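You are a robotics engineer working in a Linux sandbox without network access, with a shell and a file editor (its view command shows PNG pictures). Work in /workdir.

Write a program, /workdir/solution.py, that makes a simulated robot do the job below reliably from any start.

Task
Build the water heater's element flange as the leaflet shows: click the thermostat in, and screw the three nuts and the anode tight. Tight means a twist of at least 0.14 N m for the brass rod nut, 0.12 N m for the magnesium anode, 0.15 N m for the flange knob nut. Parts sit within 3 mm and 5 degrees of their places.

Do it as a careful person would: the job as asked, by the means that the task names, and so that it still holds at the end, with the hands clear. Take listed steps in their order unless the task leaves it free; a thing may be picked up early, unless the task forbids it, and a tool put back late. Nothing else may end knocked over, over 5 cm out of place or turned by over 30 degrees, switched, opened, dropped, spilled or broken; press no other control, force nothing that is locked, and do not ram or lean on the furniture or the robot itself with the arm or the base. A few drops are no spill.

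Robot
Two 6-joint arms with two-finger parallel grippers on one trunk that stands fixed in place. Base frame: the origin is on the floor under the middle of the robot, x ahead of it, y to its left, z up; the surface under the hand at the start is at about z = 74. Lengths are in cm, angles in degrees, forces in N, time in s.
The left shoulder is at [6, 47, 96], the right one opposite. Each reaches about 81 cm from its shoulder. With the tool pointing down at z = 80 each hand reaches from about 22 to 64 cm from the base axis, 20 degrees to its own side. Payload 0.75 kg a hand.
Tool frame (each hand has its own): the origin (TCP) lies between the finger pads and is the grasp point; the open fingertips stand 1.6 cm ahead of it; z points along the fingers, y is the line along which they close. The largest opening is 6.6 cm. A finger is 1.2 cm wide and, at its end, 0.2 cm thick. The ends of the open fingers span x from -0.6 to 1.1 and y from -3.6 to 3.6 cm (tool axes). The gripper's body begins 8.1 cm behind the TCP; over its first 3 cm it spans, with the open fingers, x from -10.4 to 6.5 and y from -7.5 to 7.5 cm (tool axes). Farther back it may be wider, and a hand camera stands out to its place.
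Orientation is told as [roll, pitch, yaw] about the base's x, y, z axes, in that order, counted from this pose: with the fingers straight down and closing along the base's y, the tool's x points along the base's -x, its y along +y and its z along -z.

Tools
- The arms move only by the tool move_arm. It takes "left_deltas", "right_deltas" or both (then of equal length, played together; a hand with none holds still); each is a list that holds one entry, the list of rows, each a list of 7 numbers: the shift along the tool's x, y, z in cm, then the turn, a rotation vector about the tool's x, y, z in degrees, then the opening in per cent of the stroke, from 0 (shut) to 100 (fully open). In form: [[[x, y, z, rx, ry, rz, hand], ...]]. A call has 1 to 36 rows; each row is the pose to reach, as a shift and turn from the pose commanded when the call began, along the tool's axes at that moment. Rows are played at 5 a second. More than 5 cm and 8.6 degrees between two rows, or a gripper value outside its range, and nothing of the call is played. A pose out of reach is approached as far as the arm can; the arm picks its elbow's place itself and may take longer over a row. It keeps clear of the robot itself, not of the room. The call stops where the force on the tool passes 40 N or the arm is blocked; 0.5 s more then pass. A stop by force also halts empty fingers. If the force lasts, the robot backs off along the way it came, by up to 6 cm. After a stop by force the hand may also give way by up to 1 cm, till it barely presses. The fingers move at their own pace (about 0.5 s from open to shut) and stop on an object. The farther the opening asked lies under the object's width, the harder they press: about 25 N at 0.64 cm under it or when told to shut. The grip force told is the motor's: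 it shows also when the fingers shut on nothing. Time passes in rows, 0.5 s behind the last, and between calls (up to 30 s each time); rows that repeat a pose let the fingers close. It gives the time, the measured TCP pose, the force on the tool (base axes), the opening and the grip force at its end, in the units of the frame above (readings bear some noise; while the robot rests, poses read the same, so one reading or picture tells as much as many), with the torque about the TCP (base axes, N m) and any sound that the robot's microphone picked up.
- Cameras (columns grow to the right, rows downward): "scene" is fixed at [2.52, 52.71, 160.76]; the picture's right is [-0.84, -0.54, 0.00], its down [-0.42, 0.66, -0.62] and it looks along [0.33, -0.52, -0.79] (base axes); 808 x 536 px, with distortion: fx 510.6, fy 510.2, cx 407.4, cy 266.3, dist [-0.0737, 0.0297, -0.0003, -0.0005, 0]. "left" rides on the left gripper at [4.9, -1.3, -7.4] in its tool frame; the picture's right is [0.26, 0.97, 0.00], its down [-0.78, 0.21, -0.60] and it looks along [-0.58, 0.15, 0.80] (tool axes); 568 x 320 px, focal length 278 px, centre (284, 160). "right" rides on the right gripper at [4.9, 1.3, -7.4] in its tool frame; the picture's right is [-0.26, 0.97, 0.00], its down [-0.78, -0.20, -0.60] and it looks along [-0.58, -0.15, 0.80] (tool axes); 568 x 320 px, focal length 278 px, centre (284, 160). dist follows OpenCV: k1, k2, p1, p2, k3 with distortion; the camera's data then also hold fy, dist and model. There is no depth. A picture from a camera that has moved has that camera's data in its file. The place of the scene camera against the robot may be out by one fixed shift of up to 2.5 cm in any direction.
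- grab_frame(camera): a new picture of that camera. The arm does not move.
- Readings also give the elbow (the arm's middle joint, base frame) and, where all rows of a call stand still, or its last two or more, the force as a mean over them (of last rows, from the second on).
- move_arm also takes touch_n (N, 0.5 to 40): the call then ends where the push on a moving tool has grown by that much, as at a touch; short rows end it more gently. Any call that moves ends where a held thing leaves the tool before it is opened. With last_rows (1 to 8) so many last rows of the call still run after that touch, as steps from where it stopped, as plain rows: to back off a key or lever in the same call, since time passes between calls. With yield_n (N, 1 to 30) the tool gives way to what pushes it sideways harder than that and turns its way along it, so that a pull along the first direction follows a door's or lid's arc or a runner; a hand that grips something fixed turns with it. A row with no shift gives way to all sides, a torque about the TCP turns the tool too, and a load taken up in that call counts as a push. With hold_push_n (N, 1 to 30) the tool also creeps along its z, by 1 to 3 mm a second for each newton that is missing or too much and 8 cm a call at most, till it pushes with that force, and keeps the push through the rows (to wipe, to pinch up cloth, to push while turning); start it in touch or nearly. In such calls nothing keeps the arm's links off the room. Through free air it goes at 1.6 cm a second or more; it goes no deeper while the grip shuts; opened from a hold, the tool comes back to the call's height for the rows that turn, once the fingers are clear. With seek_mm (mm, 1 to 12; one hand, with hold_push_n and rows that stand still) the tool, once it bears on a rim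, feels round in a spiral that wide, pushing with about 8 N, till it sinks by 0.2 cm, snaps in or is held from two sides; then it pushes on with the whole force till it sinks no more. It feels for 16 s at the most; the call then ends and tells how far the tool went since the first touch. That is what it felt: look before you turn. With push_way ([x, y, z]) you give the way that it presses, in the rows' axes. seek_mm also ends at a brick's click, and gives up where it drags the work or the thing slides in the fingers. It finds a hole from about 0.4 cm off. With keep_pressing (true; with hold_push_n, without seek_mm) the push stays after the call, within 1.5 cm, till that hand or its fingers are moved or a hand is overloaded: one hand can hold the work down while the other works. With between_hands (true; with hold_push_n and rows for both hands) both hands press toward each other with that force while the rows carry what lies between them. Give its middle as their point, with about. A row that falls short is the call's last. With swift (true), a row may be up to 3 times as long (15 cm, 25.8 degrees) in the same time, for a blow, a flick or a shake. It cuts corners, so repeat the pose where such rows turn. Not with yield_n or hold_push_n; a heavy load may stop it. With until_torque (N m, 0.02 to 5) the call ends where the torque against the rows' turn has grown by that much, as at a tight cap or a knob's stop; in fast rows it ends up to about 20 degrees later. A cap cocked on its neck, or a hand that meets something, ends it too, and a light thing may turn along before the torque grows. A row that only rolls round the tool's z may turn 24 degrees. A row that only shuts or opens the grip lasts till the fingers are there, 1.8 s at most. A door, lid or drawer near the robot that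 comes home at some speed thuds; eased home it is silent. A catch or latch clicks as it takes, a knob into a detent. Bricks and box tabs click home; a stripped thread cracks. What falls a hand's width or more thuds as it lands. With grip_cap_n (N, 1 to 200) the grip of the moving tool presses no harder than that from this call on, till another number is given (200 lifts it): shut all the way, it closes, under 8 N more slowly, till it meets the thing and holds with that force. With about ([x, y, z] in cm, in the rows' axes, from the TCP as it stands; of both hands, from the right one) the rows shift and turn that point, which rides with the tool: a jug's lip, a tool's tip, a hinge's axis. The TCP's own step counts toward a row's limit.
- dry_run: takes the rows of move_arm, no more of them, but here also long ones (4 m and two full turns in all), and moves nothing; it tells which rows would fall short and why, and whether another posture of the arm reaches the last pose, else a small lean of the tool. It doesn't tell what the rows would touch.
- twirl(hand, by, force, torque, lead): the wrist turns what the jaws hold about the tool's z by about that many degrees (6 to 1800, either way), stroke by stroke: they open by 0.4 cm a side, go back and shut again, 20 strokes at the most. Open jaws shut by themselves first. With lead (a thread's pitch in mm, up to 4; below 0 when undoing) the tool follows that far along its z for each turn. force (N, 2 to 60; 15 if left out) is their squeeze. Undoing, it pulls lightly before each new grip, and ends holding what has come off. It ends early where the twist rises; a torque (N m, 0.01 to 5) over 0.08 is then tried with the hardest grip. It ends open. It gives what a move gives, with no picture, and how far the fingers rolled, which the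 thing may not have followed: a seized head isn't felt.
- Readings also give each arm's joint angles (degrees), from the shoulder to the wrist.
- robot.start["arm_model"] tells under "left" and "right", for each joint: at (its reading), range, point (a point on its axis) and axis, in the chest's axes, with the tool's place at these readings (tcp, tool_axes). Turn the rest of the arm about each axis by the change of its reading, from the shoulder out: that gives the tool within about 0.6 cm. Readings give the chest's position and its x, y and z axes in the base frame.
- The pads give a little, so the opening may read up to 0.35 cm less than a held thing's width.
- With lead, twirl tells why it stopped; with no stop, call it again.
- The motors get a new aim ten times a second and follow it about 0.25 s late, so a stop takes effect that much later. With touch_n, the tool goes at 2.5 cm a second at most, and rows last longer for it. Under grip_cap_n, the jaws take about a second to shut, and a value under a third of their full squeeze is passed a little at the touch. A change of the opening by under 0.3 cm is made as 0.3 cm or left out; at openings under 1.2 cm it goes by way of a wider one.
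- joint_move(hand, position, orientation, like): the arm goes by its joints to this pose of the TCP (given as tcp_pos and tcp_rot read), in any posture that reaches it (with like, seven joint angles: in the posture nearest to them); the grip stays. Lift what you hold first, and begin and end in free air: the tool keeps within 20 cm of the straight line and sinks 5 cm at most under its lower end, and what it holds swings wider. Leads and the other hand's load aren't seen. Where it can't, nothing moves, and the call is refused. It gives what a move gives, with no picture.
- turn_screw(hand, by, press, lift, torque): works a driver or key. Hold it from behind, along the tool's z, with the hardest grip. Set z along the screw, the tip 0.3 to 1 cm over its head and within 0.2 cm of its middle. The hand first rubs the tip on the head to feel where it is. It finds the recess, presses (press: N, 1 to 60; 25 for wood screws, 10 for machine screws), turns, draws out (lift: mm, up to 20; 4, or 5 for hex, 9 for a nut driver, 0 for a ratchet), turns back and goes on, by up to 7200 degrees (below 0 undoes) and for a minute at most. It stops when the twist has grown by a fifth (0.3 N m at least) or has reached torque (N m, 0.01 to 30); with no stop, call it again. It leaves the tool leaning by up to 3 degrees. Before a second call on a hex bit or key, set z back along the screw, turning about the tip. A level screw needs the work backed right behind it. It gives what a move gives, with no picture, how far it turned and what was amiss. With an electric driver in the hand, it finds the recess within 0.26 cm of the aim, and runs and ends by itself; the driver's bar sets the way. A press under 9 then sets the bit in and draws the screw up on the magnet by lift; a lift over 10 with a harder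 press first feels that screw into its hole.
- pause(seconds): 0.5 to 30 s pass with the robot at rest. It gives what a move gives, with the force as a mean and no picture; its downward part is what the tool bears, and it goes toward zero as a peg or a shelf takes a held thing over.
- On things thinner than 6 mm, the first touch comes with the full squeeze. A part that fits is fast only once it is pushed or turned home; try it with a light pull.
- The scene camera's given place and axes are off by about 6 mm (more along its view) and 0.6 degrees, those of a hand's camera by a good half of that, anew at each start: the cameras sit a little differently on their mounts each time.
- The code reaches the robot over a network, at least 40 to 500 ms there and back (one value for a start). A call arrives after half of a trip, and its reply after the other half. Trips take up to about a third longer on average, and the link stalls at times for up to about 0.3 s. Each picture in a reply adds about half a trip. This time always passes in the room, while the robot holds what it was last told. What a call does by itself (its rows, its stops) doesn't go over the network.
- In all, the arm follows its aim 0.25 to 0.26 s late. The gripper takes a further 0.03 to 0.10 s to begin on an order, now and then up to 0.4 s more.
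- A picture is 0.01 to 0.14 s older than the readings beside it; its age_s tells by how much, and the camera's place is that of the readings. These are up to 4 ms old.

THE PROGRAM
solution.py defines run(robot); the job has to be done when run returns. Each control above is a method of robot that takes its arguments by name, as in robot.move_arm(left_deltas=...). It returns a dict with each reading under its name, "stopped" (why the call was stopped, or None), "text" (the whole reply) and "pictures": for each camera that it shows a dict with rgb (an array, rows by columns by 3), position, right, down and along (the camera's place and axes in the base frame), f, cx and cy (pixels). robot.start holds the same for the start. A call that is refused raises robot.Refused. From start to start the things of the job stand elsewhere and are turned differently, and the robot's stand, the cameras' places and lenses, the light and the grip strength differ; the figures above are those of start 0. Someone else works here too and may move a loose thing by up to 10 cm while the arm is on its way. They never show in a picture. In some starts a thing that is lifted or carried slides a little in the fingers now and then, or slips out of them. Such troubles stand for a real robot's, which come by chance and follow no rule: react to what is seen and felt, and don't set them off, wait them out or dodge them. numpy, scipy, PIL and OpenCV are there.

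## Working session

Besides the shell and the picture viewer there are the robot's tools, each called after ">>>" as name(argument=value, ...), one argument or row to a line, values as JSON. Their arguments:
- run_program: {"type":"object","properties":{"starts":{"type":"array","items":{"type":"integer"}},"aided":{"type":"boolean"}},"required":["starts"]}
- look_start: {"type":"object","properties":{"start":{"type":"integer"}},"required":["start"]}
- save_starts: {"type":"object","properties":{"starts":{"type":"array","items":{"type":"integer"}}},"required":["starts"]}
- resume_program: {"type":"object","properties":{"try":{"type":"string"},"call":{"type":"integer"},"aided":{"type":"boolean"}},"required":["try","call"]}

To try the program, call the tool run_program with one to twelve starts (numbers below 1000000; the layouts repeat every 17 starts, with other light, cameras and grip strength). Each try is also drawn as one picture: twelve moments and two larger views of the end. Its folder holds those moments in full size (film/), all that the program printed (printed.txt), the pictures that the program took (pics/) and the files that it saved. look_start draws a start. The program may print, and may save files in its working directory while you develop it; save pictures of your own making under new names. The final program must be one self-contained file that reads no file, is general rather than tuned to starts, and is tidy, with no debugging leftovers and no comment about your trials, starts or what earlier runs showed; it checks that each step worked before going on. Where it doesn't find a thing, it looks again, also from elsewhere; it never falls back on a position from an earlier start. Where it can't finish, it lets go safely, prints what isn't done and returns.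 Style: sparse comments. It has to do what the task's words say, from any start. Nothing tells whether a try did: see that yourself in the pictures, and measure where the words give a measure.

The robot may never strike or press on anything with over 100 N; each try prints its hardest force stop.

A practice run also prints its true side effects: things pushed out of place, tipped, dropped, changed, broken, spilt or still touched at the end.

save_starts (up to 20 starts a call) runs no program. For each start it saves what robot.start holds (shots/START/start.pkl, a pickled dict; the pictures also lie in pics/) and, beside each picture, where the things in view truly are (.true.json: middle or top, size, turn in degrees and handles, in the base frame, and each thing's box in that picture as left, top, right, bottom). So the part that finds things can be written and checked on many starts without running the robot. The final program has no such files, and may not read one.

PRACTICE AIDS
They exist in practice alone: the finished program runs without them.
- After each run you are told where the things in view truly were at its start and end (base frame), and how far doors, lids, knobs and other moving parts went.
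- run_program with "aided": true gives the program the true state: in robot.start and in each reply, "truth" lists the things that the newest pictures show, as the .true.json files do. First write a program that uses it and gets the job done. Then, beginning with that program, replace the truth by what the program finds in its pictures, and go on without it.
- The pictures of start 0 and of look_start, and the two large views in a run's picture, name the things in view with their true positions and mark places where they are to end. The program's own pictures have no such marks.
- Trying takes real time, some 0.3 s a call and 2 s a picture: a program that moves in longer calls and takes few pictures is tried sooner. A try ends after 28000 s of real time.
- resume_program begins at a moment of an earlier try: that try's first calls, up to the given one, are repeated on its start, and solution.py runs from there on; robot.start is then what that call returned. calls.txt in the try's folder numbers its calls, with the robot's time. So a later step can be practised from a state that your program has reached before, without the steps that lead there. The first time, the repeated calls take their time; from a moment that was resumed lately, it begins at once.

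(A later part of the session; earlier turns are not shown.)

```bash
cd /workdir && cat src/00_head.py src/10_arm.py
```

```text
"""Assembles the water heater's element flange in the order of its leaflet.

Lengths are in cm and angles in degrees. The arms are soft and their readings are
off by millimetres and degrees, so every part is steered by fitting its model to
the edges seen in the hand cameras.
"""
import contextlib
import copy
import functools
import itertools

import cv2
import numpy as np
from scipy.spatial import ConvexHull
from scipy.spatial.distance import cdist
from scipy.spatial.transform import Rotation

UP = np.array([0.0, 0.0, 1.0])
SIDES = ("left", "right")


def vec(*values):
    return np.array(values, float)


def unit(v):
    return v / np.maximum(np.linalg.norm(v, axis=-1, keepdims=True), 1e-9)


def turn(rotvec):
    return Rotation.from_rotvec(rotvec, degrees=True).as_matrix()


def rotvec(R):
    return Rotation.from_matrix(R).as_rotvec(degrees=True)


def rot_z(angle):
    c, s = np.cos(np.radians(angle)), np.sin(np.radians(angle))
    return np.array([[c, -s, 0], [s, c, 0], [0, 0, 1.0]])


def rot_y(angle):
    c, s = np.cos(np.radians(angle)), np.sin(np.radians(angle))
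    return np.array([[c, 0, s], [0, 1.0, 0], [-s, 0, c]])


def wrap(angle, period=360.0):
    return (angle + period / 2) % period - period / 2


def bearing(v):
    return np.degrees(np.arctan2(v[1], v[0]))


class Pose:
    def __init__(self, p=(0, 0, 0), R=None):
        self.p = np.array(p, float)
        self.R = np.eye(3) if R is None else np.array(R, float)

    def __matmul__(self, other):
        return Pose(self.p + self.R @ other.p, self.R @ other.R)

    def __call__(self, points):
        return np.asarray(points, float) @ self.R.T + self.p

    @property
    def inv(self):
        return Pose(-self.R.T @ self.p, self.R.T)

    @property
    def yaw(self):
        return bearing([self.R[0, 0] + self.R[1, 1], self.R[1, 0] - self.R[0, 1]])

    @property
    def lean(self):
        return np.degrees(np.arccos(np.clip(self.R[2, 2], -1, 1)))

    def shifted(self, d):
        return Pose(self.p + d, self.R)

    def turned(self, w, about=None):
        about, R = self.p if about is None else about, turn(w)
        return Pose(about + R @ (self.p - about), R @ self.R)

    def nudged(self, step):
        return Pose(self.p + step[:3], turn(step[3:]) @ self.R)

    def step_to(self, other):
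        return np.r_[other.p - self.p, rotvec(other.R @ self.R.T)]

    def toward(self, other, share):
        return self.nudged(self.step_to(other) * share)


# ---------------------------------------------------------------- the arms

DOWN = np.diag([-1.0, 1.0, -1.0])
UPPER_ARM, FOREARM, WRIST_TO_TCP = vec(5.955, 0, 30.0), 30.0, 19.97
JOINT_LOW, JOINT_HIGH = vec(-168, -98, 28, -163, 9, -168), vec(168, 69.5, 163, 163, 121, 168)
STIFFNESS, FRICTION = vec(2, 4, 4, 1, 1.8, 0.4), vec(0.15, 0.2, 0.18, 0.27, 0.2, 0.2)  # N m per degree, degrees
FULL_OPENING, SHOULDER_TORQUE = 6.6, 11.4


def tool_turn(heading, tilt):
    """Fingers tipped by tilt from straight down toward the heading, closing level."""
    return rot_z(heading) @ rot_y(-tilt) @ DOWN


class Trouble(Exception):
    """A step went wrong in a way that another attempt may mend."""


class Bump(Trouble):
    """A move was stopped by the force on the tool."""


FAULTS = (Trouble, ValueError, cv2.error)  # the last two come of a picture with nothing to fit in it


class Arm:
    """One arm in the frame of the work, with its errors, sag and friction learnt as it goes."""

    def __init__(self, robot, side, sounds):
        self.robot, self.sounds, self.side, self.sign = robot, sounds, side, -1 if side == "left" else 1
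        self.shoulder = vec(*robot.start["chest position"]) + [6, -47 * self.sign, 0]
        self.base = Pose()
        # Joint offsets, then shift and turn of the stand, then of the camera on its mount.
        self.errors = np.zeros(18)
        self.spread = np.r_[1.5, 1, 1, 3.5, 1.5, 2.5, 0.3, 0.3, 0.15, 0.2, 0.2, 0.3, 0.08, 0.08, 0.1, [0.15] * 3]
        # For each joint: sag beyond the model's, and the factor on the model's friction.
        self.drag_terms, self.drag_doubt = np.tile([0.0, 1.0], (6, 1)), np.tile(np.diag([0.06, 0.08]), (6, 1, 1))
        self.held, self.plan, self.load, self.grip = None, None, 0.0, FULL_OPENING
        self.adrift, self.sightings = True, 0.3
        self.bumps = []  # the poses that the tool was kept from
        self.read(robot.start)
        self.mount = self.told_mount = self.reading.inv @ camera_pose(robot.start["pictures"][side])
        self.aim, self.way, self.command = self.q, np.zeros(6), self.reading

    def read(self, reply):
        angles = Rotation.from_euler("xyz", reply[self.side + "_tcp_rot"], degrees=True)
        self.reading = Pose(reply[self.side + "_tcp_pos"], angles.as_matrix() @ DOWN)
        self.q = self.angles(self.reading.shifted(-self.shoulder))
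        self.opening, self.reply, self.fresh = reply[self.side + "_opening"], reply, True
        self.sounds.append(str(reply.get("heard")))

    def read_camera(self, picture):
        """Takes the joint angles from the camera's told place, which is steadier than the readings."""
        told = camera_pose(picture)
        if self.fresh:
            self.sightings, self.fresh = self.sightings + 1, False
            self.told_mount = self.told_mount.toward(self.reading.inv @ told, 1 / self.sightings)
        self.q = self.angles((told @ self.told_mount.inv).shifted(-self.shoulder))

    def links(self, q):
        """Joint axes, elbow, wrist and tool pose, counted from the shoulder."""
        waist = rot_z(self.sign * q[0])
        elbow, forearm = waist @ rot_y(q[1]) @ UPPER_ARM, waist @ rot_y(q[1] + q[2])
        wrist, hand = elbow + FOREARM * forearm[:, 2], forearm @ rot_z(self.sign * q[3]) @ rot_y(q[4])
        axes = [self.sign * UP, waist[:, 1], waist[:, 1], self.sign * forearm[:, 2], hand[:, 1], self.sign * hand[:, 2]]
        return axes, elbow, wrist, Pose(wrist + WRIST_TO_TCP * hand[:, 2], hand @ rot_z(self.sign * q[5]))

    def angles(self, pose):
        wrist, upper = pose.p - WRIST_TO_TCP * pose.R[:, 2], np.linalg.norm(UPPER_ARM)
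        bend = np.arccos(np.clip((wrist @ wrist - upper ** 2 - FOREARM ** 2) / (2 * upper * FOREARM), -1, 1))
        fall = np.arctan2(np.hypot(*wrist[:2]), wrist[2]) - np.arctan2(FOREARM * np.sin(bend), upper + FOREARM * np.cos(bend))
        crank, waist = np.arctan2(UPPER_ARM[0], UPPER_ARM[2]), bearing(wrist)
        M = (rot_z(waist) @ rot_y(np.degrees(fall + bend))).T @ pose.R
        return vec(self.sign * waist, np.degrees(fall - crank), np.degrees(bend + crank), self.sign * bearing(M[:, 2]),
                   np.degrees(np.arccos(np.clip(M[2, 2], -1, 1))), self.sign * bearing([-M[2, 0], M[2, 1]]))

    def calibrate(self, errors):
        self.errors = errors
        self.stand = self.base.inv @ Pose(self.shoulder + errors[6:9], turn(errors[9:12]))
        self.eye = self.mount @ Pose(errors[12:15], turn(errors[15:]))

    def tool_at(self, q):
        return self.stand @ self.links(q + self.errors[:6])[3]

    @property
    def tool(self):
        return self.tool_at(self.q)

    pose, chain = tool, []  # so that a held part can ride on the arm like on a node

    def solve(self, pose):
        return self.angles(self.stand.inv @ pose) - self.errors[:6]

    def slack(self, q):
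        """Degrees by which the joints keep off their limits and off full stretch."""
        return np.minimum(np.asarray(q) - JOINT_LOW, JOINT_HIGH - np.asarray(q)).min()

    def line(self, start, end, about=None):
        """Joint path along a straight line, or on an arc that keeps the point about on one."""
        step = start.step_to(end)
        n = int(max(1, np.linalg.norm(step[:3]) / 1.5, np.linalg.norm(step[3:]) / 4))
        pivot = Pose() if about is None else Pose(start.inv(about))
        return [self.solve((start @ pivot).toward(end @ pivot, k / n) @ pivot.inv) for k in range(1, n + 1)]

    def levers(self, q):
        """The torque in N m on each joint for a newton along each axis at the tool."""
        axes, elbow, wrist, tool = self.links(q)
        return np.cross(axes, tool.p - [0 * elbow, 0 * elbow, elbow, wrist, wrist, wrist]) / 100

    def strained(self, q, force):
        """Where to aim so that the tool, kept at q, pushes with a force."""
        return q + self.levers(q) @ force / STIFFNESS

    def weight(self, q):
        """The torque in N m on each joint from the arm's own weight, and from each newton of load."""
        lever, out = -self.levers(q)[:, 2], np.linalg.norm(self.links(q)[2][:2]) / 100
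        upper = lever[1] - lever[2]
        return vec(0, 7.6 * upper + 7.5 * out + 3.7 * lever[1], 7.5 * (out - upper) + 3.7 * lever[2], 0, 0, 0), lever

    def drag(self, q):
        """Sag and friction of the joints, which grow with the weight of the arm and its load."""
        weight, lever = self.weight(q)
        sag = 0.14 * weight + self.load * lever / STIFFNESS + self.drag_terms[:, 0]
        return sag, (FRICTION + 0.3 * np.abs(weight + self.load * lever) / STIFFNESS) * self.drag_terms[:, 1]

    def order(self, q, lead=0.0):
        """The pose to command so that the joints come to q."""
        sag, friction = self.drag(q)
        return self.links(q - sag + lead * friction)[3].shifted(self.shoulder)

    def lose_track(self):
        self.aim, self.way, self.adrift, self.command = self.q, np.zeros(6), True, self.order(self.q)

    def anchor(self):
        """Gives the arm a known command; a stop leaves it with an unknown one."""
        self.lose_track()
        pose = self.command
        angles = Rotation.from_matrix(pose.R @ DOWN).as_euler("xyz", degrees=True)
        try:
            self.read(self.robot.joint_move(hand=self.side, position=pose.p.tolist(), orientation=angles.tolist()))
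        except self.robot.Refused:
            pass
        self.adrift = False

    def play(self, path, pace=2.5, grip=None, rest=1, free=True, lead=1, **options):
        """Runs through joint positions at pace cm a row, leading each joint by its sag and friction."""
        if self.adrift and free:
            self.anchor()
        stations, since = [], self.aim
        for q in path:
            step = self.links(since)[3].step_to(self.links(q)[3])
            length = max(np.linalg.norm(step[:3]), np.linalg.norm(step[3:]) / 2.2, np.abs(q - since).max() / 3)
            n = int(np.ceil(max(length / pace, 1e-3)))
            stations += [since + (q - since) * k / n for k in range(1, n + 1)]
            since = q
        self.grip = self.grip if grip is None else float(np.clip(grip, 0, FULL_OPENING))
        commands, run = [], np.zeros(6)
        for q in stations:
            move = q - self.aim
            run = np.where(move * run < 0, 0, run) + move
            self.aim, self.way = q, np.clip(self.way + move / 0.04, -1, 1)
            commands.append(self.order(q, lead * self.way))
        self.send(commands + commands[-1:] * rest, options)
        if free and not self.load:
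            self.learn_drag(np.abs(run) > 1.0)

    def send(self, commands, options):
        poses = []
        for before, pose in zip([self.command] + commands, commands):
            step = before.step_to(pose)
            n = int(max(np.linalg.norm(step[:3]) / 4.8, np.linalg.norm(step[3:]) / 8.4)) + 1
            poses += [before.toward(pose, k / n) for k in range(1, n + 1)]
        for first in range(0, len(poses), 36):
            steps = [self.command.inv @ pose for pose in poses[first:first + 36]]
            rows = [np.r_[s.p, rotvec(s.R), 100 * self.grip / FULL_OPENING].round(4).tolist() for s in steps]
            try:
                reply = self.robot.move_arm(**{self.side + "_deltas": [rows]}, **options)
            except self.robot.Refused as refusal:
                reply = {**self.reply, "stopped": str(refusal), "heard": None}
            self.read(reply)
            self.command = poses[first + len(rows) - 1]
            if reply["stopped"] or "out of reach" in reply["text"]:
                why = reply["stopped"] or "out of reach"
                bumped = "passed its limit" in why or "blocked" in why
                self.bumps += [self.tool_at(self.aim)] * bumped
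                self.lose_track()
                raise (Bump if bumped else Trouble)(f"the {self.side} arm stopped: {why}")

    def learn_drag(self, moved):
        """A Kalman step on each moved joint's sag and friction."""
        miss, friction = self.q - self.aim, self.drag(self.aim)[1] / self.drag_terms[:, 1]
        for j in np.flatnonzero(moved & (np.abs(miss) < 2)):
            P, h = self.drag_doubt[j] + np.diag([0.002, 0.001]), vec(1, -self.way[j] * friction[j])
            gain = P @ h / (h @ P @ h + 0.03 + 0.1 * miss[j] ** 2)
            self.drag_terms[j] = np.clip(self.drag_terms[j] + gain * miss[j], [-1, 0.3], [1, 2])
            self.drag_doubt[j] = P - np.outer(gain, h @ P)

    def venture(self, route):
        """Runs the empty hand along a route, and back the way it came if something stands in it."""
        corners = np.array([self.aim, *route])
        try:
            self.play(route, pace=3.5)
        except Bump:
            away = np.linalg.norm(corners - self.q, axis=1)
            passed = (away[:-1] + away[1:] - np.linalg.norm(np.diff(corners, axis=0), axis=1)).argmin()
            self.play(corners[passed::-1], free=False)
            raise

    def glide(self, pose, **options):
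        self.play(self.line(self.tool_at(self.aim), pose), **options)

    def slide(self, *offsets, rest=1, **options):
        """Shifts the command through offsets; the robot plays pure shifts more exactly than turns."""
        self.aim = self.solve(self.tool_at(self.aim).shifted(offsets[-1]))
        self.send([self.command.shifted(self.stand.R.T @ d) for d in offsets + offsets[-1:] * rest], options)

    def come_down(self, pose):
        """The last short way down, less what the arm is off by so far."""
        miss = self.tool_at(self.aim).step_to(self.tool)
        self.glide(pose.nudged(-0.7 * miss), pace=0.35)
        high = self.tool.p[2] - pose.p[2]
        if high > 0.2:
            self.slide(-min(high, 0.5) * UP)

    def bear_down(self, force):
        self.play([self.strained(self.q, -force * UP)], rest=2, free=False)

    def relax(self):
        """Takes back what the command lies beyond the tool, so that the fingers bear on nothing."""
        self.play([self.q], free=False, lead=0)

    def settle(self, pose, tolerance, point, sway=1.0):
        """Comes down on a pose again and again, always by the same way, so that friction repeats itself."""
        goal, q = pose(point), self.solve(pose)
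        lifted = q - np.r_[[0.4, 1.0, 1.4] + 2.6 * self.drag(q)[1][:3], 0, 0, 0]
        top = self.stand.R @ (self.links(lifted)[2] - self.links(q)[2]) * [sway, sway, 1]
        if np.abs(self.tool.step_to(pose)[3:]).max() > 0.6 or np.linalg.norm(self.tool(point) - goal) > 0.6:
            self.play([self.solve(pose.shifted(0.5 * top)), self.solve(pose.shifted(0.05 * top))], pace=1.2)
        for share in (0.6, 1, 0.8):
            miss = self.tool(point) - goal
            if share != 0.6 and np.linalg.norm(miss * [1, 1, 0.3]) < tolerance:
                break
            self.slide(*(np.outer([1, 1, 0.6, 0.3, 0.1, 0], top) - share * miss))
            self.aim = q

    def squeeze(self, opening):
        """Opens or shuts the fingers while the arm stays as it is."""
        self.grip = float(np.clip(opening, 0, FULL_OPENING))
        self.slide(np.zeros(3))
```

```bash
cd /workdir && cat src/30_parts.py src/40_cell.py
```

```text
# ---------------------------------------------------------------- the parts

# The frame of the work has its origin under the middle of the carrier, on the board.
BOARD_HEIGHT, TABLE = 74.9, -0.9
ROD, SOCKET, BOSS, STUDS = vec(0, 1.2), vec(-3.4, -2.0), vec(1.2, -3.1), (vec(0, 7), vec(0, -7))
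PEDESTAL_TOP, ROD_TOP, SOCKET_TOP, SHOULDER_TOP, STUD_TOP = 3.6, 17.8, 1.5, 3.5, 5.4
BLOCK_HEIGHT, GASKET_SEAT, CUP_TOP = 2.6, 3.75, 4.5
FLANGE_WEIGHT, FLANGE_BALANCE = 6.5, vec(0, 0.35, 3)


def post(x, y, r, z0, z1, ring=0.0):
    return (x, y, 0, 0, ring, r, z0, z1)


def slab(x0, x1, y0, y1, z0, z1):
    return ((x0 + x1) / 2, (y0 + y1) / 2, (x1 - x0) / 2, (y1 - y0) / 2, 0, 0, z0, z1)


BOARD = vec(*slab(-21, 15, -45, 45, -9, 0))


def bulk_gap(bulk, balls):
    """Distance of each ball from the nearest of some posts, rings and slabs."""
    d = np.abs(balls[:, None, :2] - bulk[:, :2]) - bulk[:, 2:4]
    a = np.linalg.norm(np.maximum(d, 0), axis=-1) + np.minimum(d.max(-1), 0)
    a = np.where(bulk[:, 4] > 0, np.abs(a - bulk[:, 4]), a) - bulk[:, 5]
    b = np.maximum(bulk[:, 6] - balls[:, 2:3], balls[:, 2:3] - bulk[:, 7])
    return (np.hypot(np.maximum(a, 0), np.maximum(b, 0)) + np.minimum(np.maximum(a, b), 0)).min(1) - balls[:, 3]


FACE = "top bottom side face"
# For each kind: the solids whose edges show, and the bulk that takes up room.
SHAPES = {
    "carrier": ([Solid(0, 0, 0, 0.76, (6, 9), "dark"), Solid(*ROD, 1, 3.4, 2.41, "light", FACE),
                 Solid(*ROD, 3.6, 17.6, 0.276, "any", "top side"),
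                 *[Solid(*s, 1, 3.5, 0.8, "any", "side", 6) for s in STUDS],
                 *[Solid(*s, 3.5, 5.2, 0.27, "any", "top side") for s in STUDS],
                 Solid(*SOCKET, 1, 1.48, (1.3, 1.59), "light", "top face"),
                 Solid(*SOCKET, 1, 1.48, (0.99, 1.3), "dark", "top", hole=True)],
                [slab(-6, 6, -9, 9, 0, 1), post(*ROD, 2.45, 1, PEDESTAL_TOP), post(*ROD, 0.3, 1, ROD_TOP),
                 post(*SOCKET, 2, 1, 1.5), *[post(*s, 0.8, 1, 3.5) for s in STUDS],
                 *[post(*s, 0.3, 1, STUD_TOP) for s in STUDS]]),
    "block": ([Solid(0, 0, 0.1, 2.45, 2.3), Solid(0, 0, 0, BLOCK_HEIGHT, 0.4, "dark", "top bottom", hole=True)],
              [post(0, 0, 2.3, 0, BLOCK_HEIGHT)]),
    "nut": ([Solid(0, 0, 0.37, 1.33, 1.15, "brass"), Solid(0, 0, 0, 0.35, 0.83, "brass", "bottom side"),
             Solid(0, 0, 0, 1.45, 0.28, "dark", "top bottom", hole=True)],
            [post(0, 0, 1.25, 0, 1.4)]),
    "knob": ([Solid(0, 0, 0.37, 2.33, 1.2, "red"), Solid(0, 0, 0, 0.3, 0.86, "brass"),
              Solid(0, 0, 2.3, 2.42, 0.65, "brass", "top face"), Solid(0, 0, 0, 2.45, 0.4, "dark", "top bottom", hole=True)],
             [post(0, 0, 1.3, 0, 2.4)]),
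    "thermostat": ([Solid(0, 0, 0, 2.15, (0.98, 1.28), "red"), Solid(0, 0, 2.2, 12.4, 0.24, "red", "top side")],
                   [slab(-1, 1, -1.3, 1.3, 0, 2.2), post(0, 0, 0.25, 2.2, 12.5)]),
    "tray": ([Solid(0, 0, 0, 0.63, (1.74, 2.03), "any", FACE)], [slab(-1.75, 1.75, -2.05, 2.05, 0, 0.65)]),
    "flange": ([Solid(0, 0, 0.05, 0.25, 8.17, "blue"), Solid(0, 0, 0.3, 1.18, 4.53, "any", "top face"),
                Solid(*ROD, 1.2, 15.3, 2.64, "any", "top side"), Solid(*SOCKET, 1.2, 10.8, 0.54, "any", "side"),
                Solid(*BOSS, 1.2, 2.3, 0.815, "light", "top face", 6), Solid(*BOSS, 1.2, 2.3, 0.41, "dark", "top", hole=True),
                *[Solid(*s, 0, 0.25, 0.45, "any", "top", hole=True) for s in STUDS]],
               [post(0, 0, 8.15, 0, 0.25), post(0, 0, 4.6, 0, 1.2), post(*ROD, 2.65, 0, 15.6), post(*SOCKET, 0.55, 0, 11.4),
                post(*BOSS, 0.82, 0, 2.3)]),
    "gasket": ([Solid(0, 0, 0, 1.2, 5.58, "dark")], [post(0, 0, 0.47, 0, 1.2, ring=5.13)]),
    "anode": ([Solid(0, 0, 1.0, 18.3, 1.05, "any", "bottom side"), Solid(0, 0, 18.2, 18.33, 1.05, "light", "top face"),
               Solid(0, 0, 18.2, 18.5, 0.9, "any", ""), Solid(0, 0, 0.05, 1.0, 0.33, "dark", "bottom side")],
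              [post(0, 0, 1.05, 0, 18.5)]),
    "cup": ([Solid(0, 0, 0, 4.4, 2.3, "any", FACE)], [post(0, 0, 0.6, 0, CUP_TOP, ring=1.8)]),
}


class Grooves:
    """The straight lips of a block's eight dark grooves; they stand in for a solid."""
    tone, rims, hole, centre, z0, z1 = "dark", ["side"], True, vec(0, 0), 0.3, 2.2

    def outline(self, eye, gap):
        rows = []
        for middle, side in itertools.product(range(0, 360, 45), (-1, 1)):
            out, along, _ = rot_z(middle + 7 * side).T
            if unit((eye - 2.3 * out)[:2]) @ out[:2] > 0.35:
                rows += [np.r_[2.3 * out + z * UP, UP, side * along] for z in np.arange(self.z0, self.z1, gap)]
        return np.reshape(rows, (-1, 9))


# A finer model of a block, for when its yaw is known.
GROOVED = [Solid(0, 0, 0.1, 2.35, 2.3, rims="bottom"), Solid(0, 0, 2.3, BLOCK_HEIGHT, 2.13, rims="top face"),
           SHAPES["block"][0][1], Grooves()]


class Part(Node):
    def __init__(self, kind, pose, parent=None):
        solids, bulk = SHAPES[kind]
        super().__init__(pose, parent=parent, solids=solids)
        self.kind, self.bulk = kind, np.array(bulk, float)
        self.seated = self.datum = False
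        self.trust, self.distance = 0.0, np.inf  # how well and from how far it was last seen
        self.height = self.bulk[:, 7].max()
        self.radius = (np.linalg.norm(np.abs(self.bulk[:, :2]) + self.bulk[:, 2:4], axis=1) + self.bulk[:, 4:6].sum(1)).max()
        rings = []
        for x, y, hx, hy, ring, r, z0, z1 in self.bulk:
            reach = np.hypot(hx, hy) + ring + r
            a = np.linspace(0, 2 * np.pi, int(6 + 3 * reach), endpoint=False)
            for z in np.linspace(z0, z1, int(2 + (z1 - z0) / 3)):
                rings.append(np.c_[x + reach * np.cos(a), y + reach * np.sin(a), 0 * a + z])
        self.skin = np.concatenate(rings)

    def put(self, pose, parent=None):
        self.parent = parent
        self.local = self.prior = self.local_of(pose)

    @property
    def middle(self):
        return self.pose([0, 0, self.height / 2])

    def balls(self, pose, girth=1.0):
        return np.c_[pose(self.skin * [girth, girth, 1]), np.zeros(len(self.skin))]

    def gap(self, balls):
        gaps = np.full(len(balls), 9.0)
        near = np.linalg.norm(balls[:, :3] - self.middle, axis=1) < np.hypot(self.radius, self.height / 2) + 4 + balls[:, 3]
        gaps[near] = bulk_gap(self.bulk, np.c_[self.pose.inv(balls[near, :3]), balls[near, 3]])
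        return gaps

    def clashes(self, other):
        return other.gap(self.balls(self.pose.shifted(0.3 * UP), 0.6)).min() < -0.1


# ---------------------------------------------------------------- the work cell

REST = vec(-10, -40, 135, 0, 80, 0)
CLEAR_SIGHT = vec(-0.69, -0.12, 0.71)  # from the right camera, just past the fingertips


def moved(balls, pose):
    return np.c_[pose(balls[:, :3]), balls[:, 3]]


class Cell:
    """Both arms and all that stands round them: moves clear of things and looks at them."""

    def __init__(self, robot):
        self.robot, self.sounds = robot, []
        self.arms = [Arm(robot, side, self.sounds) for side in SIDES]
        self.carrier = Part("carrier", Pose())
        self.carrier.seated = self.carrier.datum = True
        self.parts = [self.carrier]
        self.mishaps, self.leaflet_span = [], [-32, 32]
        # One Kalman filter holds the errors of both arms and the carrier's shift and turn.
        self.errors = np.zeros(39)
        self.doubt = np.diag(np.r_[self.arms[0].spread, self.arms[1].spread, 2.5, 2.5, 2] ** 2)
        self.set_origin(Pose([48, 0, BOARD_HEIGHT]))

    @property
    def clicked(self):
        """Whether the thermostat was last heard to snap in, not to pop out."""
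        heard = " ".join(self.sounds)
        return heard.rfind("snap") > heard.rfind("pop")

    def calibrate(self, errors):
        base = self.origin.nudged(np.r_[errors[36:38], 0, 0, 0, errors[38]])
        for arm, own in zip(self.arms, (errors[:18], errors[18:36])):
            arm.base = base
            arm.calibrate(own)

    def loosen(self, shift):
        """The carrier stands free and may have crept."""
        self.doubt[36:, 36:] += np.diag(vec(shift, shift, 6 * shift) ** 2)

    def follow_carrier(self, before):
        """Books the creep since the errors were as before on the carrier, so that the frame stays with the board."""
        crept = self.arms[0].base
        self.errors[36:] = before[36:]
        self.calibrate(self.errors)
        for part in self.parts:
            if part.seated and part.kind not in HOLDERS.values():
                part.put(self.arms[0].base.inv @ crept @ part.pose)

    def set_origin(self, origin):
        self.origin = origin
        self.calibrate(self.errors)
        self.furnish()

    def furnish(self):
        self.platform_edge = 17.7 - self.arms[0].base.p[0]
        table = slab(-30, 60, -80, 80, -9, TABLE)
        platform = slab(self.platform_edge - 60, self.platform_edge, -70, 70, 2.5, 8.5)
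        leaflet = [slab(17.5 + 0.3 * z, 40, *self.leaflet_span, z, z + 6) for z in range(-1, 26, 6)]
        walls = [slab(-60, 60, 66, 80, -9, 90), slab(-60, 60, -80, -66, -9, 90)]
        self.room = np.array([BOARD, table, platform, *leaflet, *walls])
        self.platform = Node(Pose(), solids=[Solid(*platform[:2], *platform[6:], platform[2:4])])

    def loose(self, kind=None):
        return [part for part in self.parts if not part.seated and not part.parent and kind in (None, part.kind)]

    def with_riders(self, part):
        return [part] + [other for other in self.parts if other.parent is part]

    def besides(self, things):
        return [part for part in self.parts if part not in things]

    def mishaps_near(self, part):
        return sum(np.linalg.norm(place - part.middle) < 3 for place in self.mishaps)

    def other(self, arm):
        return self.arms[arm is self.arms[0]]

    def arm_balls(self, arm, q, hand):
        _, elbow, wrist, tool = arm.links(q + arm.errors[:6])
        limbs = np.r_[np.linspace(elbow / 3, elbow, 4), np.linspace(elbow, wrist, 8)[1:]]
        return moved(np.r_[moved(hand, tool), np.c_[limbs, np.full(len(limbs), 3.6)]], arm.stand)

    def gaps(self, arm, path, opening=None, ignore=(), loaded=True):
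        """For each joint position, the distance of each ball of the arm (and its load) from the things."""
        hand = hand_balls(arm.grip if opening is None else opening, arm.sign)
        if loaded and arm.held:
            hand = np.r_[arm.held.balls(arm.held.local), hand]
        balls = np.concatenate([self.arm_balls(arm, q, hand) for q in path])
        gaps = bulk_gap(self.room, balls)
        for part in self.parts:
            if part is not arm.held and part not in ignore:
                gaps = np.minimum(gaps, part.gap(balls))
        return gaps.reshape(len(path), -1)

    def apart(self, arm, path, theirs=None):
        """For each joint position, the distance from the other arm at all of its positions."""
        other = self.other(arm)
        hand, their_hand = hand_balls(FULL_OPENING, arm.sign)[::2], hand_balls(FULL_OPENING, other.sign)[::2]
        mine = np.concatenate([self.arm_balls(arm, q, hand) for q in path])
        theirs = np.concatenate([self.arm_balls(other, q, their_hand) for q in theirs or [other.aim]])
        return ((cdist(mine[:, :3], theirs[:, :3]) - theirs[:, 3]).min(1) - mine[:, 3]).reshape(len(path), -1).min(1) - 2

    def is_free(self, arm, a, b, margin):
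        """Whether the way from a to b keeps a margin from all things, as far as its ends allow."""
        n = int(np.abs(b - a).max() / 2.2) + 3
        path, gain = np.linspace(a, b, n), 0.15 * margin * np.arange(n)[:, None]
        gaps = np.c_[self.gaps(arm, path), self.apart(arm, path)]
        ends = np.minimum(gaps[0] + gain, gaps[-1] + gain[::-1])
        return (gaps >= np.minimum(ends - 0.2 * np.abs(ends) - 0.1, margin)).all()

    def route(self, arm, goal, margin=2.0):
        """Corners of a way to a joint position, over or round whatever is there."""
        def detours(q):
            tool, retreats = arm.tool_at(q), ((5, 0), (2, 6), (12, 0), (12, 7), (22, 2), (24, 9))
            poses = [tool.shifted(rise * UP - back * tool.R[:, 2]) for rise, back in retreats]
            found = [np.clip(arm.solve(pose), JOINT_LOW, JOINT_HIGH) for pose in poses]
            return [q] + [v for v in found if np.abs(v - q).max() < 75 and self.gaps(arm, [v]).min() > 0.75 * margin]

        if self.is_free(arm, arm.aim, goal, margin):
            return [goal]
        outs = [v for v in detours(arm.aim) if self.is_free(arm, arm.aim, v, margin)]
        ins = [v for v in detours(goal) if self.is_free(arm, v, goal, margin)]
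        middles = [[], *[[v] for v in (REST, (REST + goal) / 2 - [0, 15, 0, 0, 0, 0], REST + [35, 0, -20, 0, 10, 0])]]
        routes = [[arm.aim, a, *m, b, goal] for a in outs for b in ins for m in middles[:1 if arm.held else 4]]
        routes.sort(key=lambda r: np.linalg.norm(np.diff(r, axis=0) * [1, 1, 1, 0.3, 0.3, 0.2], axis=1).sum())
        for route in routes:
            if all(self.is_free(arm, a, b, margin) for a, b in zip(route[1:-2], route[2:-1])):
                return [q for a, b in zip(route[:-2], route[1:-1]) if np.abs(b - a).max() > 0.01 for q in (b, b)] + [goal]

    def make_way(self, arm, path):
        other = self.other(arm)
        if not other.held and self.apart(arm, path).min() < 1.5:
            self.travel(other, REST)

    def travel(self, arm, goal, grip=None):
        other = self.other(arm)
        if goal is not REST:
            self.make_way(arm, [goal])
        route = self.route(arm, goal)
        if route is None and not other.held and (goal is not REST or self.route(other, REST)):
            self.travel(other, REST)
            route = self.route(arm, goal)
        route = route or self.route(arm, goal, 0.7)
        if route is None:
            raise Trouble(f"no free way for the {arm.side} arm")
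        if np.abs(goal - arm.aim).max() > 0.01:
            (arm.play if arm.held else arm.venture)(route)
        if grip not in (None, arm.grip) and not arm.held:
            arm.squeeze(grip)

    def view_pose(self, arm, point, heading, tilt, distance):
        R = tool_turn(heading, tilt)
        return Pose(point - R @ (unit(CLEAR_SIGHT * [1, arm.sign, 1]) * distance + arm.eye.p), R)

    def hand_node(self, arm):
        return Node(arm.tool, screens=hand_screens(arm.opening))

    def snap(self, arm):
        """A picture with its camera placed by the arm's model."""
        picture = self.robot.grab_frame(camera=arm.side)["pictures"][arm.side]
        arm.read_camera(picture)
        view = View(picture, Node(arm.tool @ arm.eye))
        view.arm, view.q, view.opening = arm, arm.q, arm.opening
        view.screens = [Node(arm.eye.inv, parent=view.node, screens=hand_screens(arm.opening)), self.hand_node(self.other(arm))]
        return view

    def camera_model(self, view):
        """Pose of the view's camera by the arm's model, and its change with each of the arm's errors."""
        arm, J = view.arm, np.zeros((6, 39))
        pose = arm.tool_at(view.q) @ arm.eye
        for k in [*(np.arange(18) + 18 * self.arms.index(arm)), 36, 37, 38]:
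            self.calibrate(self.errors + 0.01 * np.eye(39)[k])
            J[:, k] = pose.step_to(arm.tool_at(view.q) @ arm.eye) / 0.01
        self.calibrate(self.errors)
        return pose, J

    def learn_from(self, view, reach=0):
        """Fits the camera to the seated parts and takes the result into the arm's model."""
        pose, J = self.camera_model(view)
        spread = J @ self.doubt @ J.T + np.diag(vec(0.035, 0.035, 0.035, 0.1, 0.1, 0.1) ** 2)
        node, things = view.node, [part for part in self.parts if part.datum]
        screens = self.besides(things)
        node.local, node.prior, node.info = pose, pose, np.linalg.inv(spread)
        if reach:
            swing_camera(view, things, screens, reach)
        hits, share = refine([view], things, screens, (10, 8, 6, 4, 3, 2) if reach else (5, 3, 2, 2))
        miss = pose.step_to(node.pose)
        locked = hits > (60 if reach else 20) and share > 0.55 and miss @ node.info @ miss < 60
        if locked:
            gain = self.doubt @ J.T @ node.info
            self.doubt = self.doubt - gain @ (spread - node.cov) @ gain.T
            self.errors = self.errors + gain @ miss
            self.calibrate(self.errors)
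        else:
            node.local = pose
        node.info = None
        view.score = hits, share, miss  # DEBUG
        return locked

    def look(self, arm):
        view = self.snap(arm)
        for reach in (0, 12, 40):
            if self.learn_from(view, reach):
                break
        return view

    def fit(self, part, views, sigma, reaches=(10, 7, 5, 3, 2)):
        """Moves the part onto its outline in the views; gives count and share of the edges found."""
        lever, things = np.eye(6), self.with_riders(part)
        if part.parent:
            lever[:3, 3:] = np.radians(np.cross(part.pose.p - part.parent.tool(PAD), np.eye(3)))
        part.put(part.pose, part.parent)
        part.info = np.linalg.inv(lever @ np.diag(np.square(sigma)) @ lever.T)
        found = refine(views, things, self.besides(things), reaches)
        part.info = None
        return found

    def in_sight(self, arm, q, points, ignore):
        """The share of the points that the arm's camera would see from q."""
        eye, hidden = (arm.tool_at(q) @ arm.eye).p, np.zeros(len(points), bool)
        for node in self.besides(ignore) + [self.platform, self.hand_node(self.other(arm))]:
            back = node.pose.inv
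            hidden |= np.any([crossed(planes, back(eye), back(points)) for planes in node.screens], 0)
        return 1 - hidden.mean()

    def find_view(self, arm, part, pose, point, heading, tilt, distance, theirs=None):
        """Joint position near the wished view of a point from which the part, at a pose, shows well."""
        skin, best = pose(part.skin), (np.inf, None)
        reach = np.linalg.norm(skin - point, axis=1)
        marks = skin[reach <= max(np.median(reach), 7)]
        wishes = itertools.product((0, 12, -12, 25, -25, 40, -40, 60, -60), (0, 8, -8, 16, -16, 25, -25, 35, -35),
                                   (0, 2.5, 5, 9, 14))
        for cost, dh, dt, dd in sorted((abs(dh) / 12 + abs(dt) / 12 + dd / 2.5, dh, dt, dd) for dh, dt, dd in wishes):
            q = arm.solve(self.view_pose(arm, point, heading + dh, tilt + dt, distance + dd))
            if cost < best[0] and arm.slack(q) > 3 and self.gaps(arm, [q], FULL_OPENING).min() > 1.5:
                cost += 12 * (1 - self.in_sight(arm, q, marks, self.with_riders(part)))
                if cost < best[0] and (not theirs or self.apart(arm, [q], theirs)[0] > 1.6):
                    best = cost, q
        if best[1] is None:
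            raise Trouble(f"the {arm.side} camera cannot get a view of the {part.kind}")
        return best[1]
```

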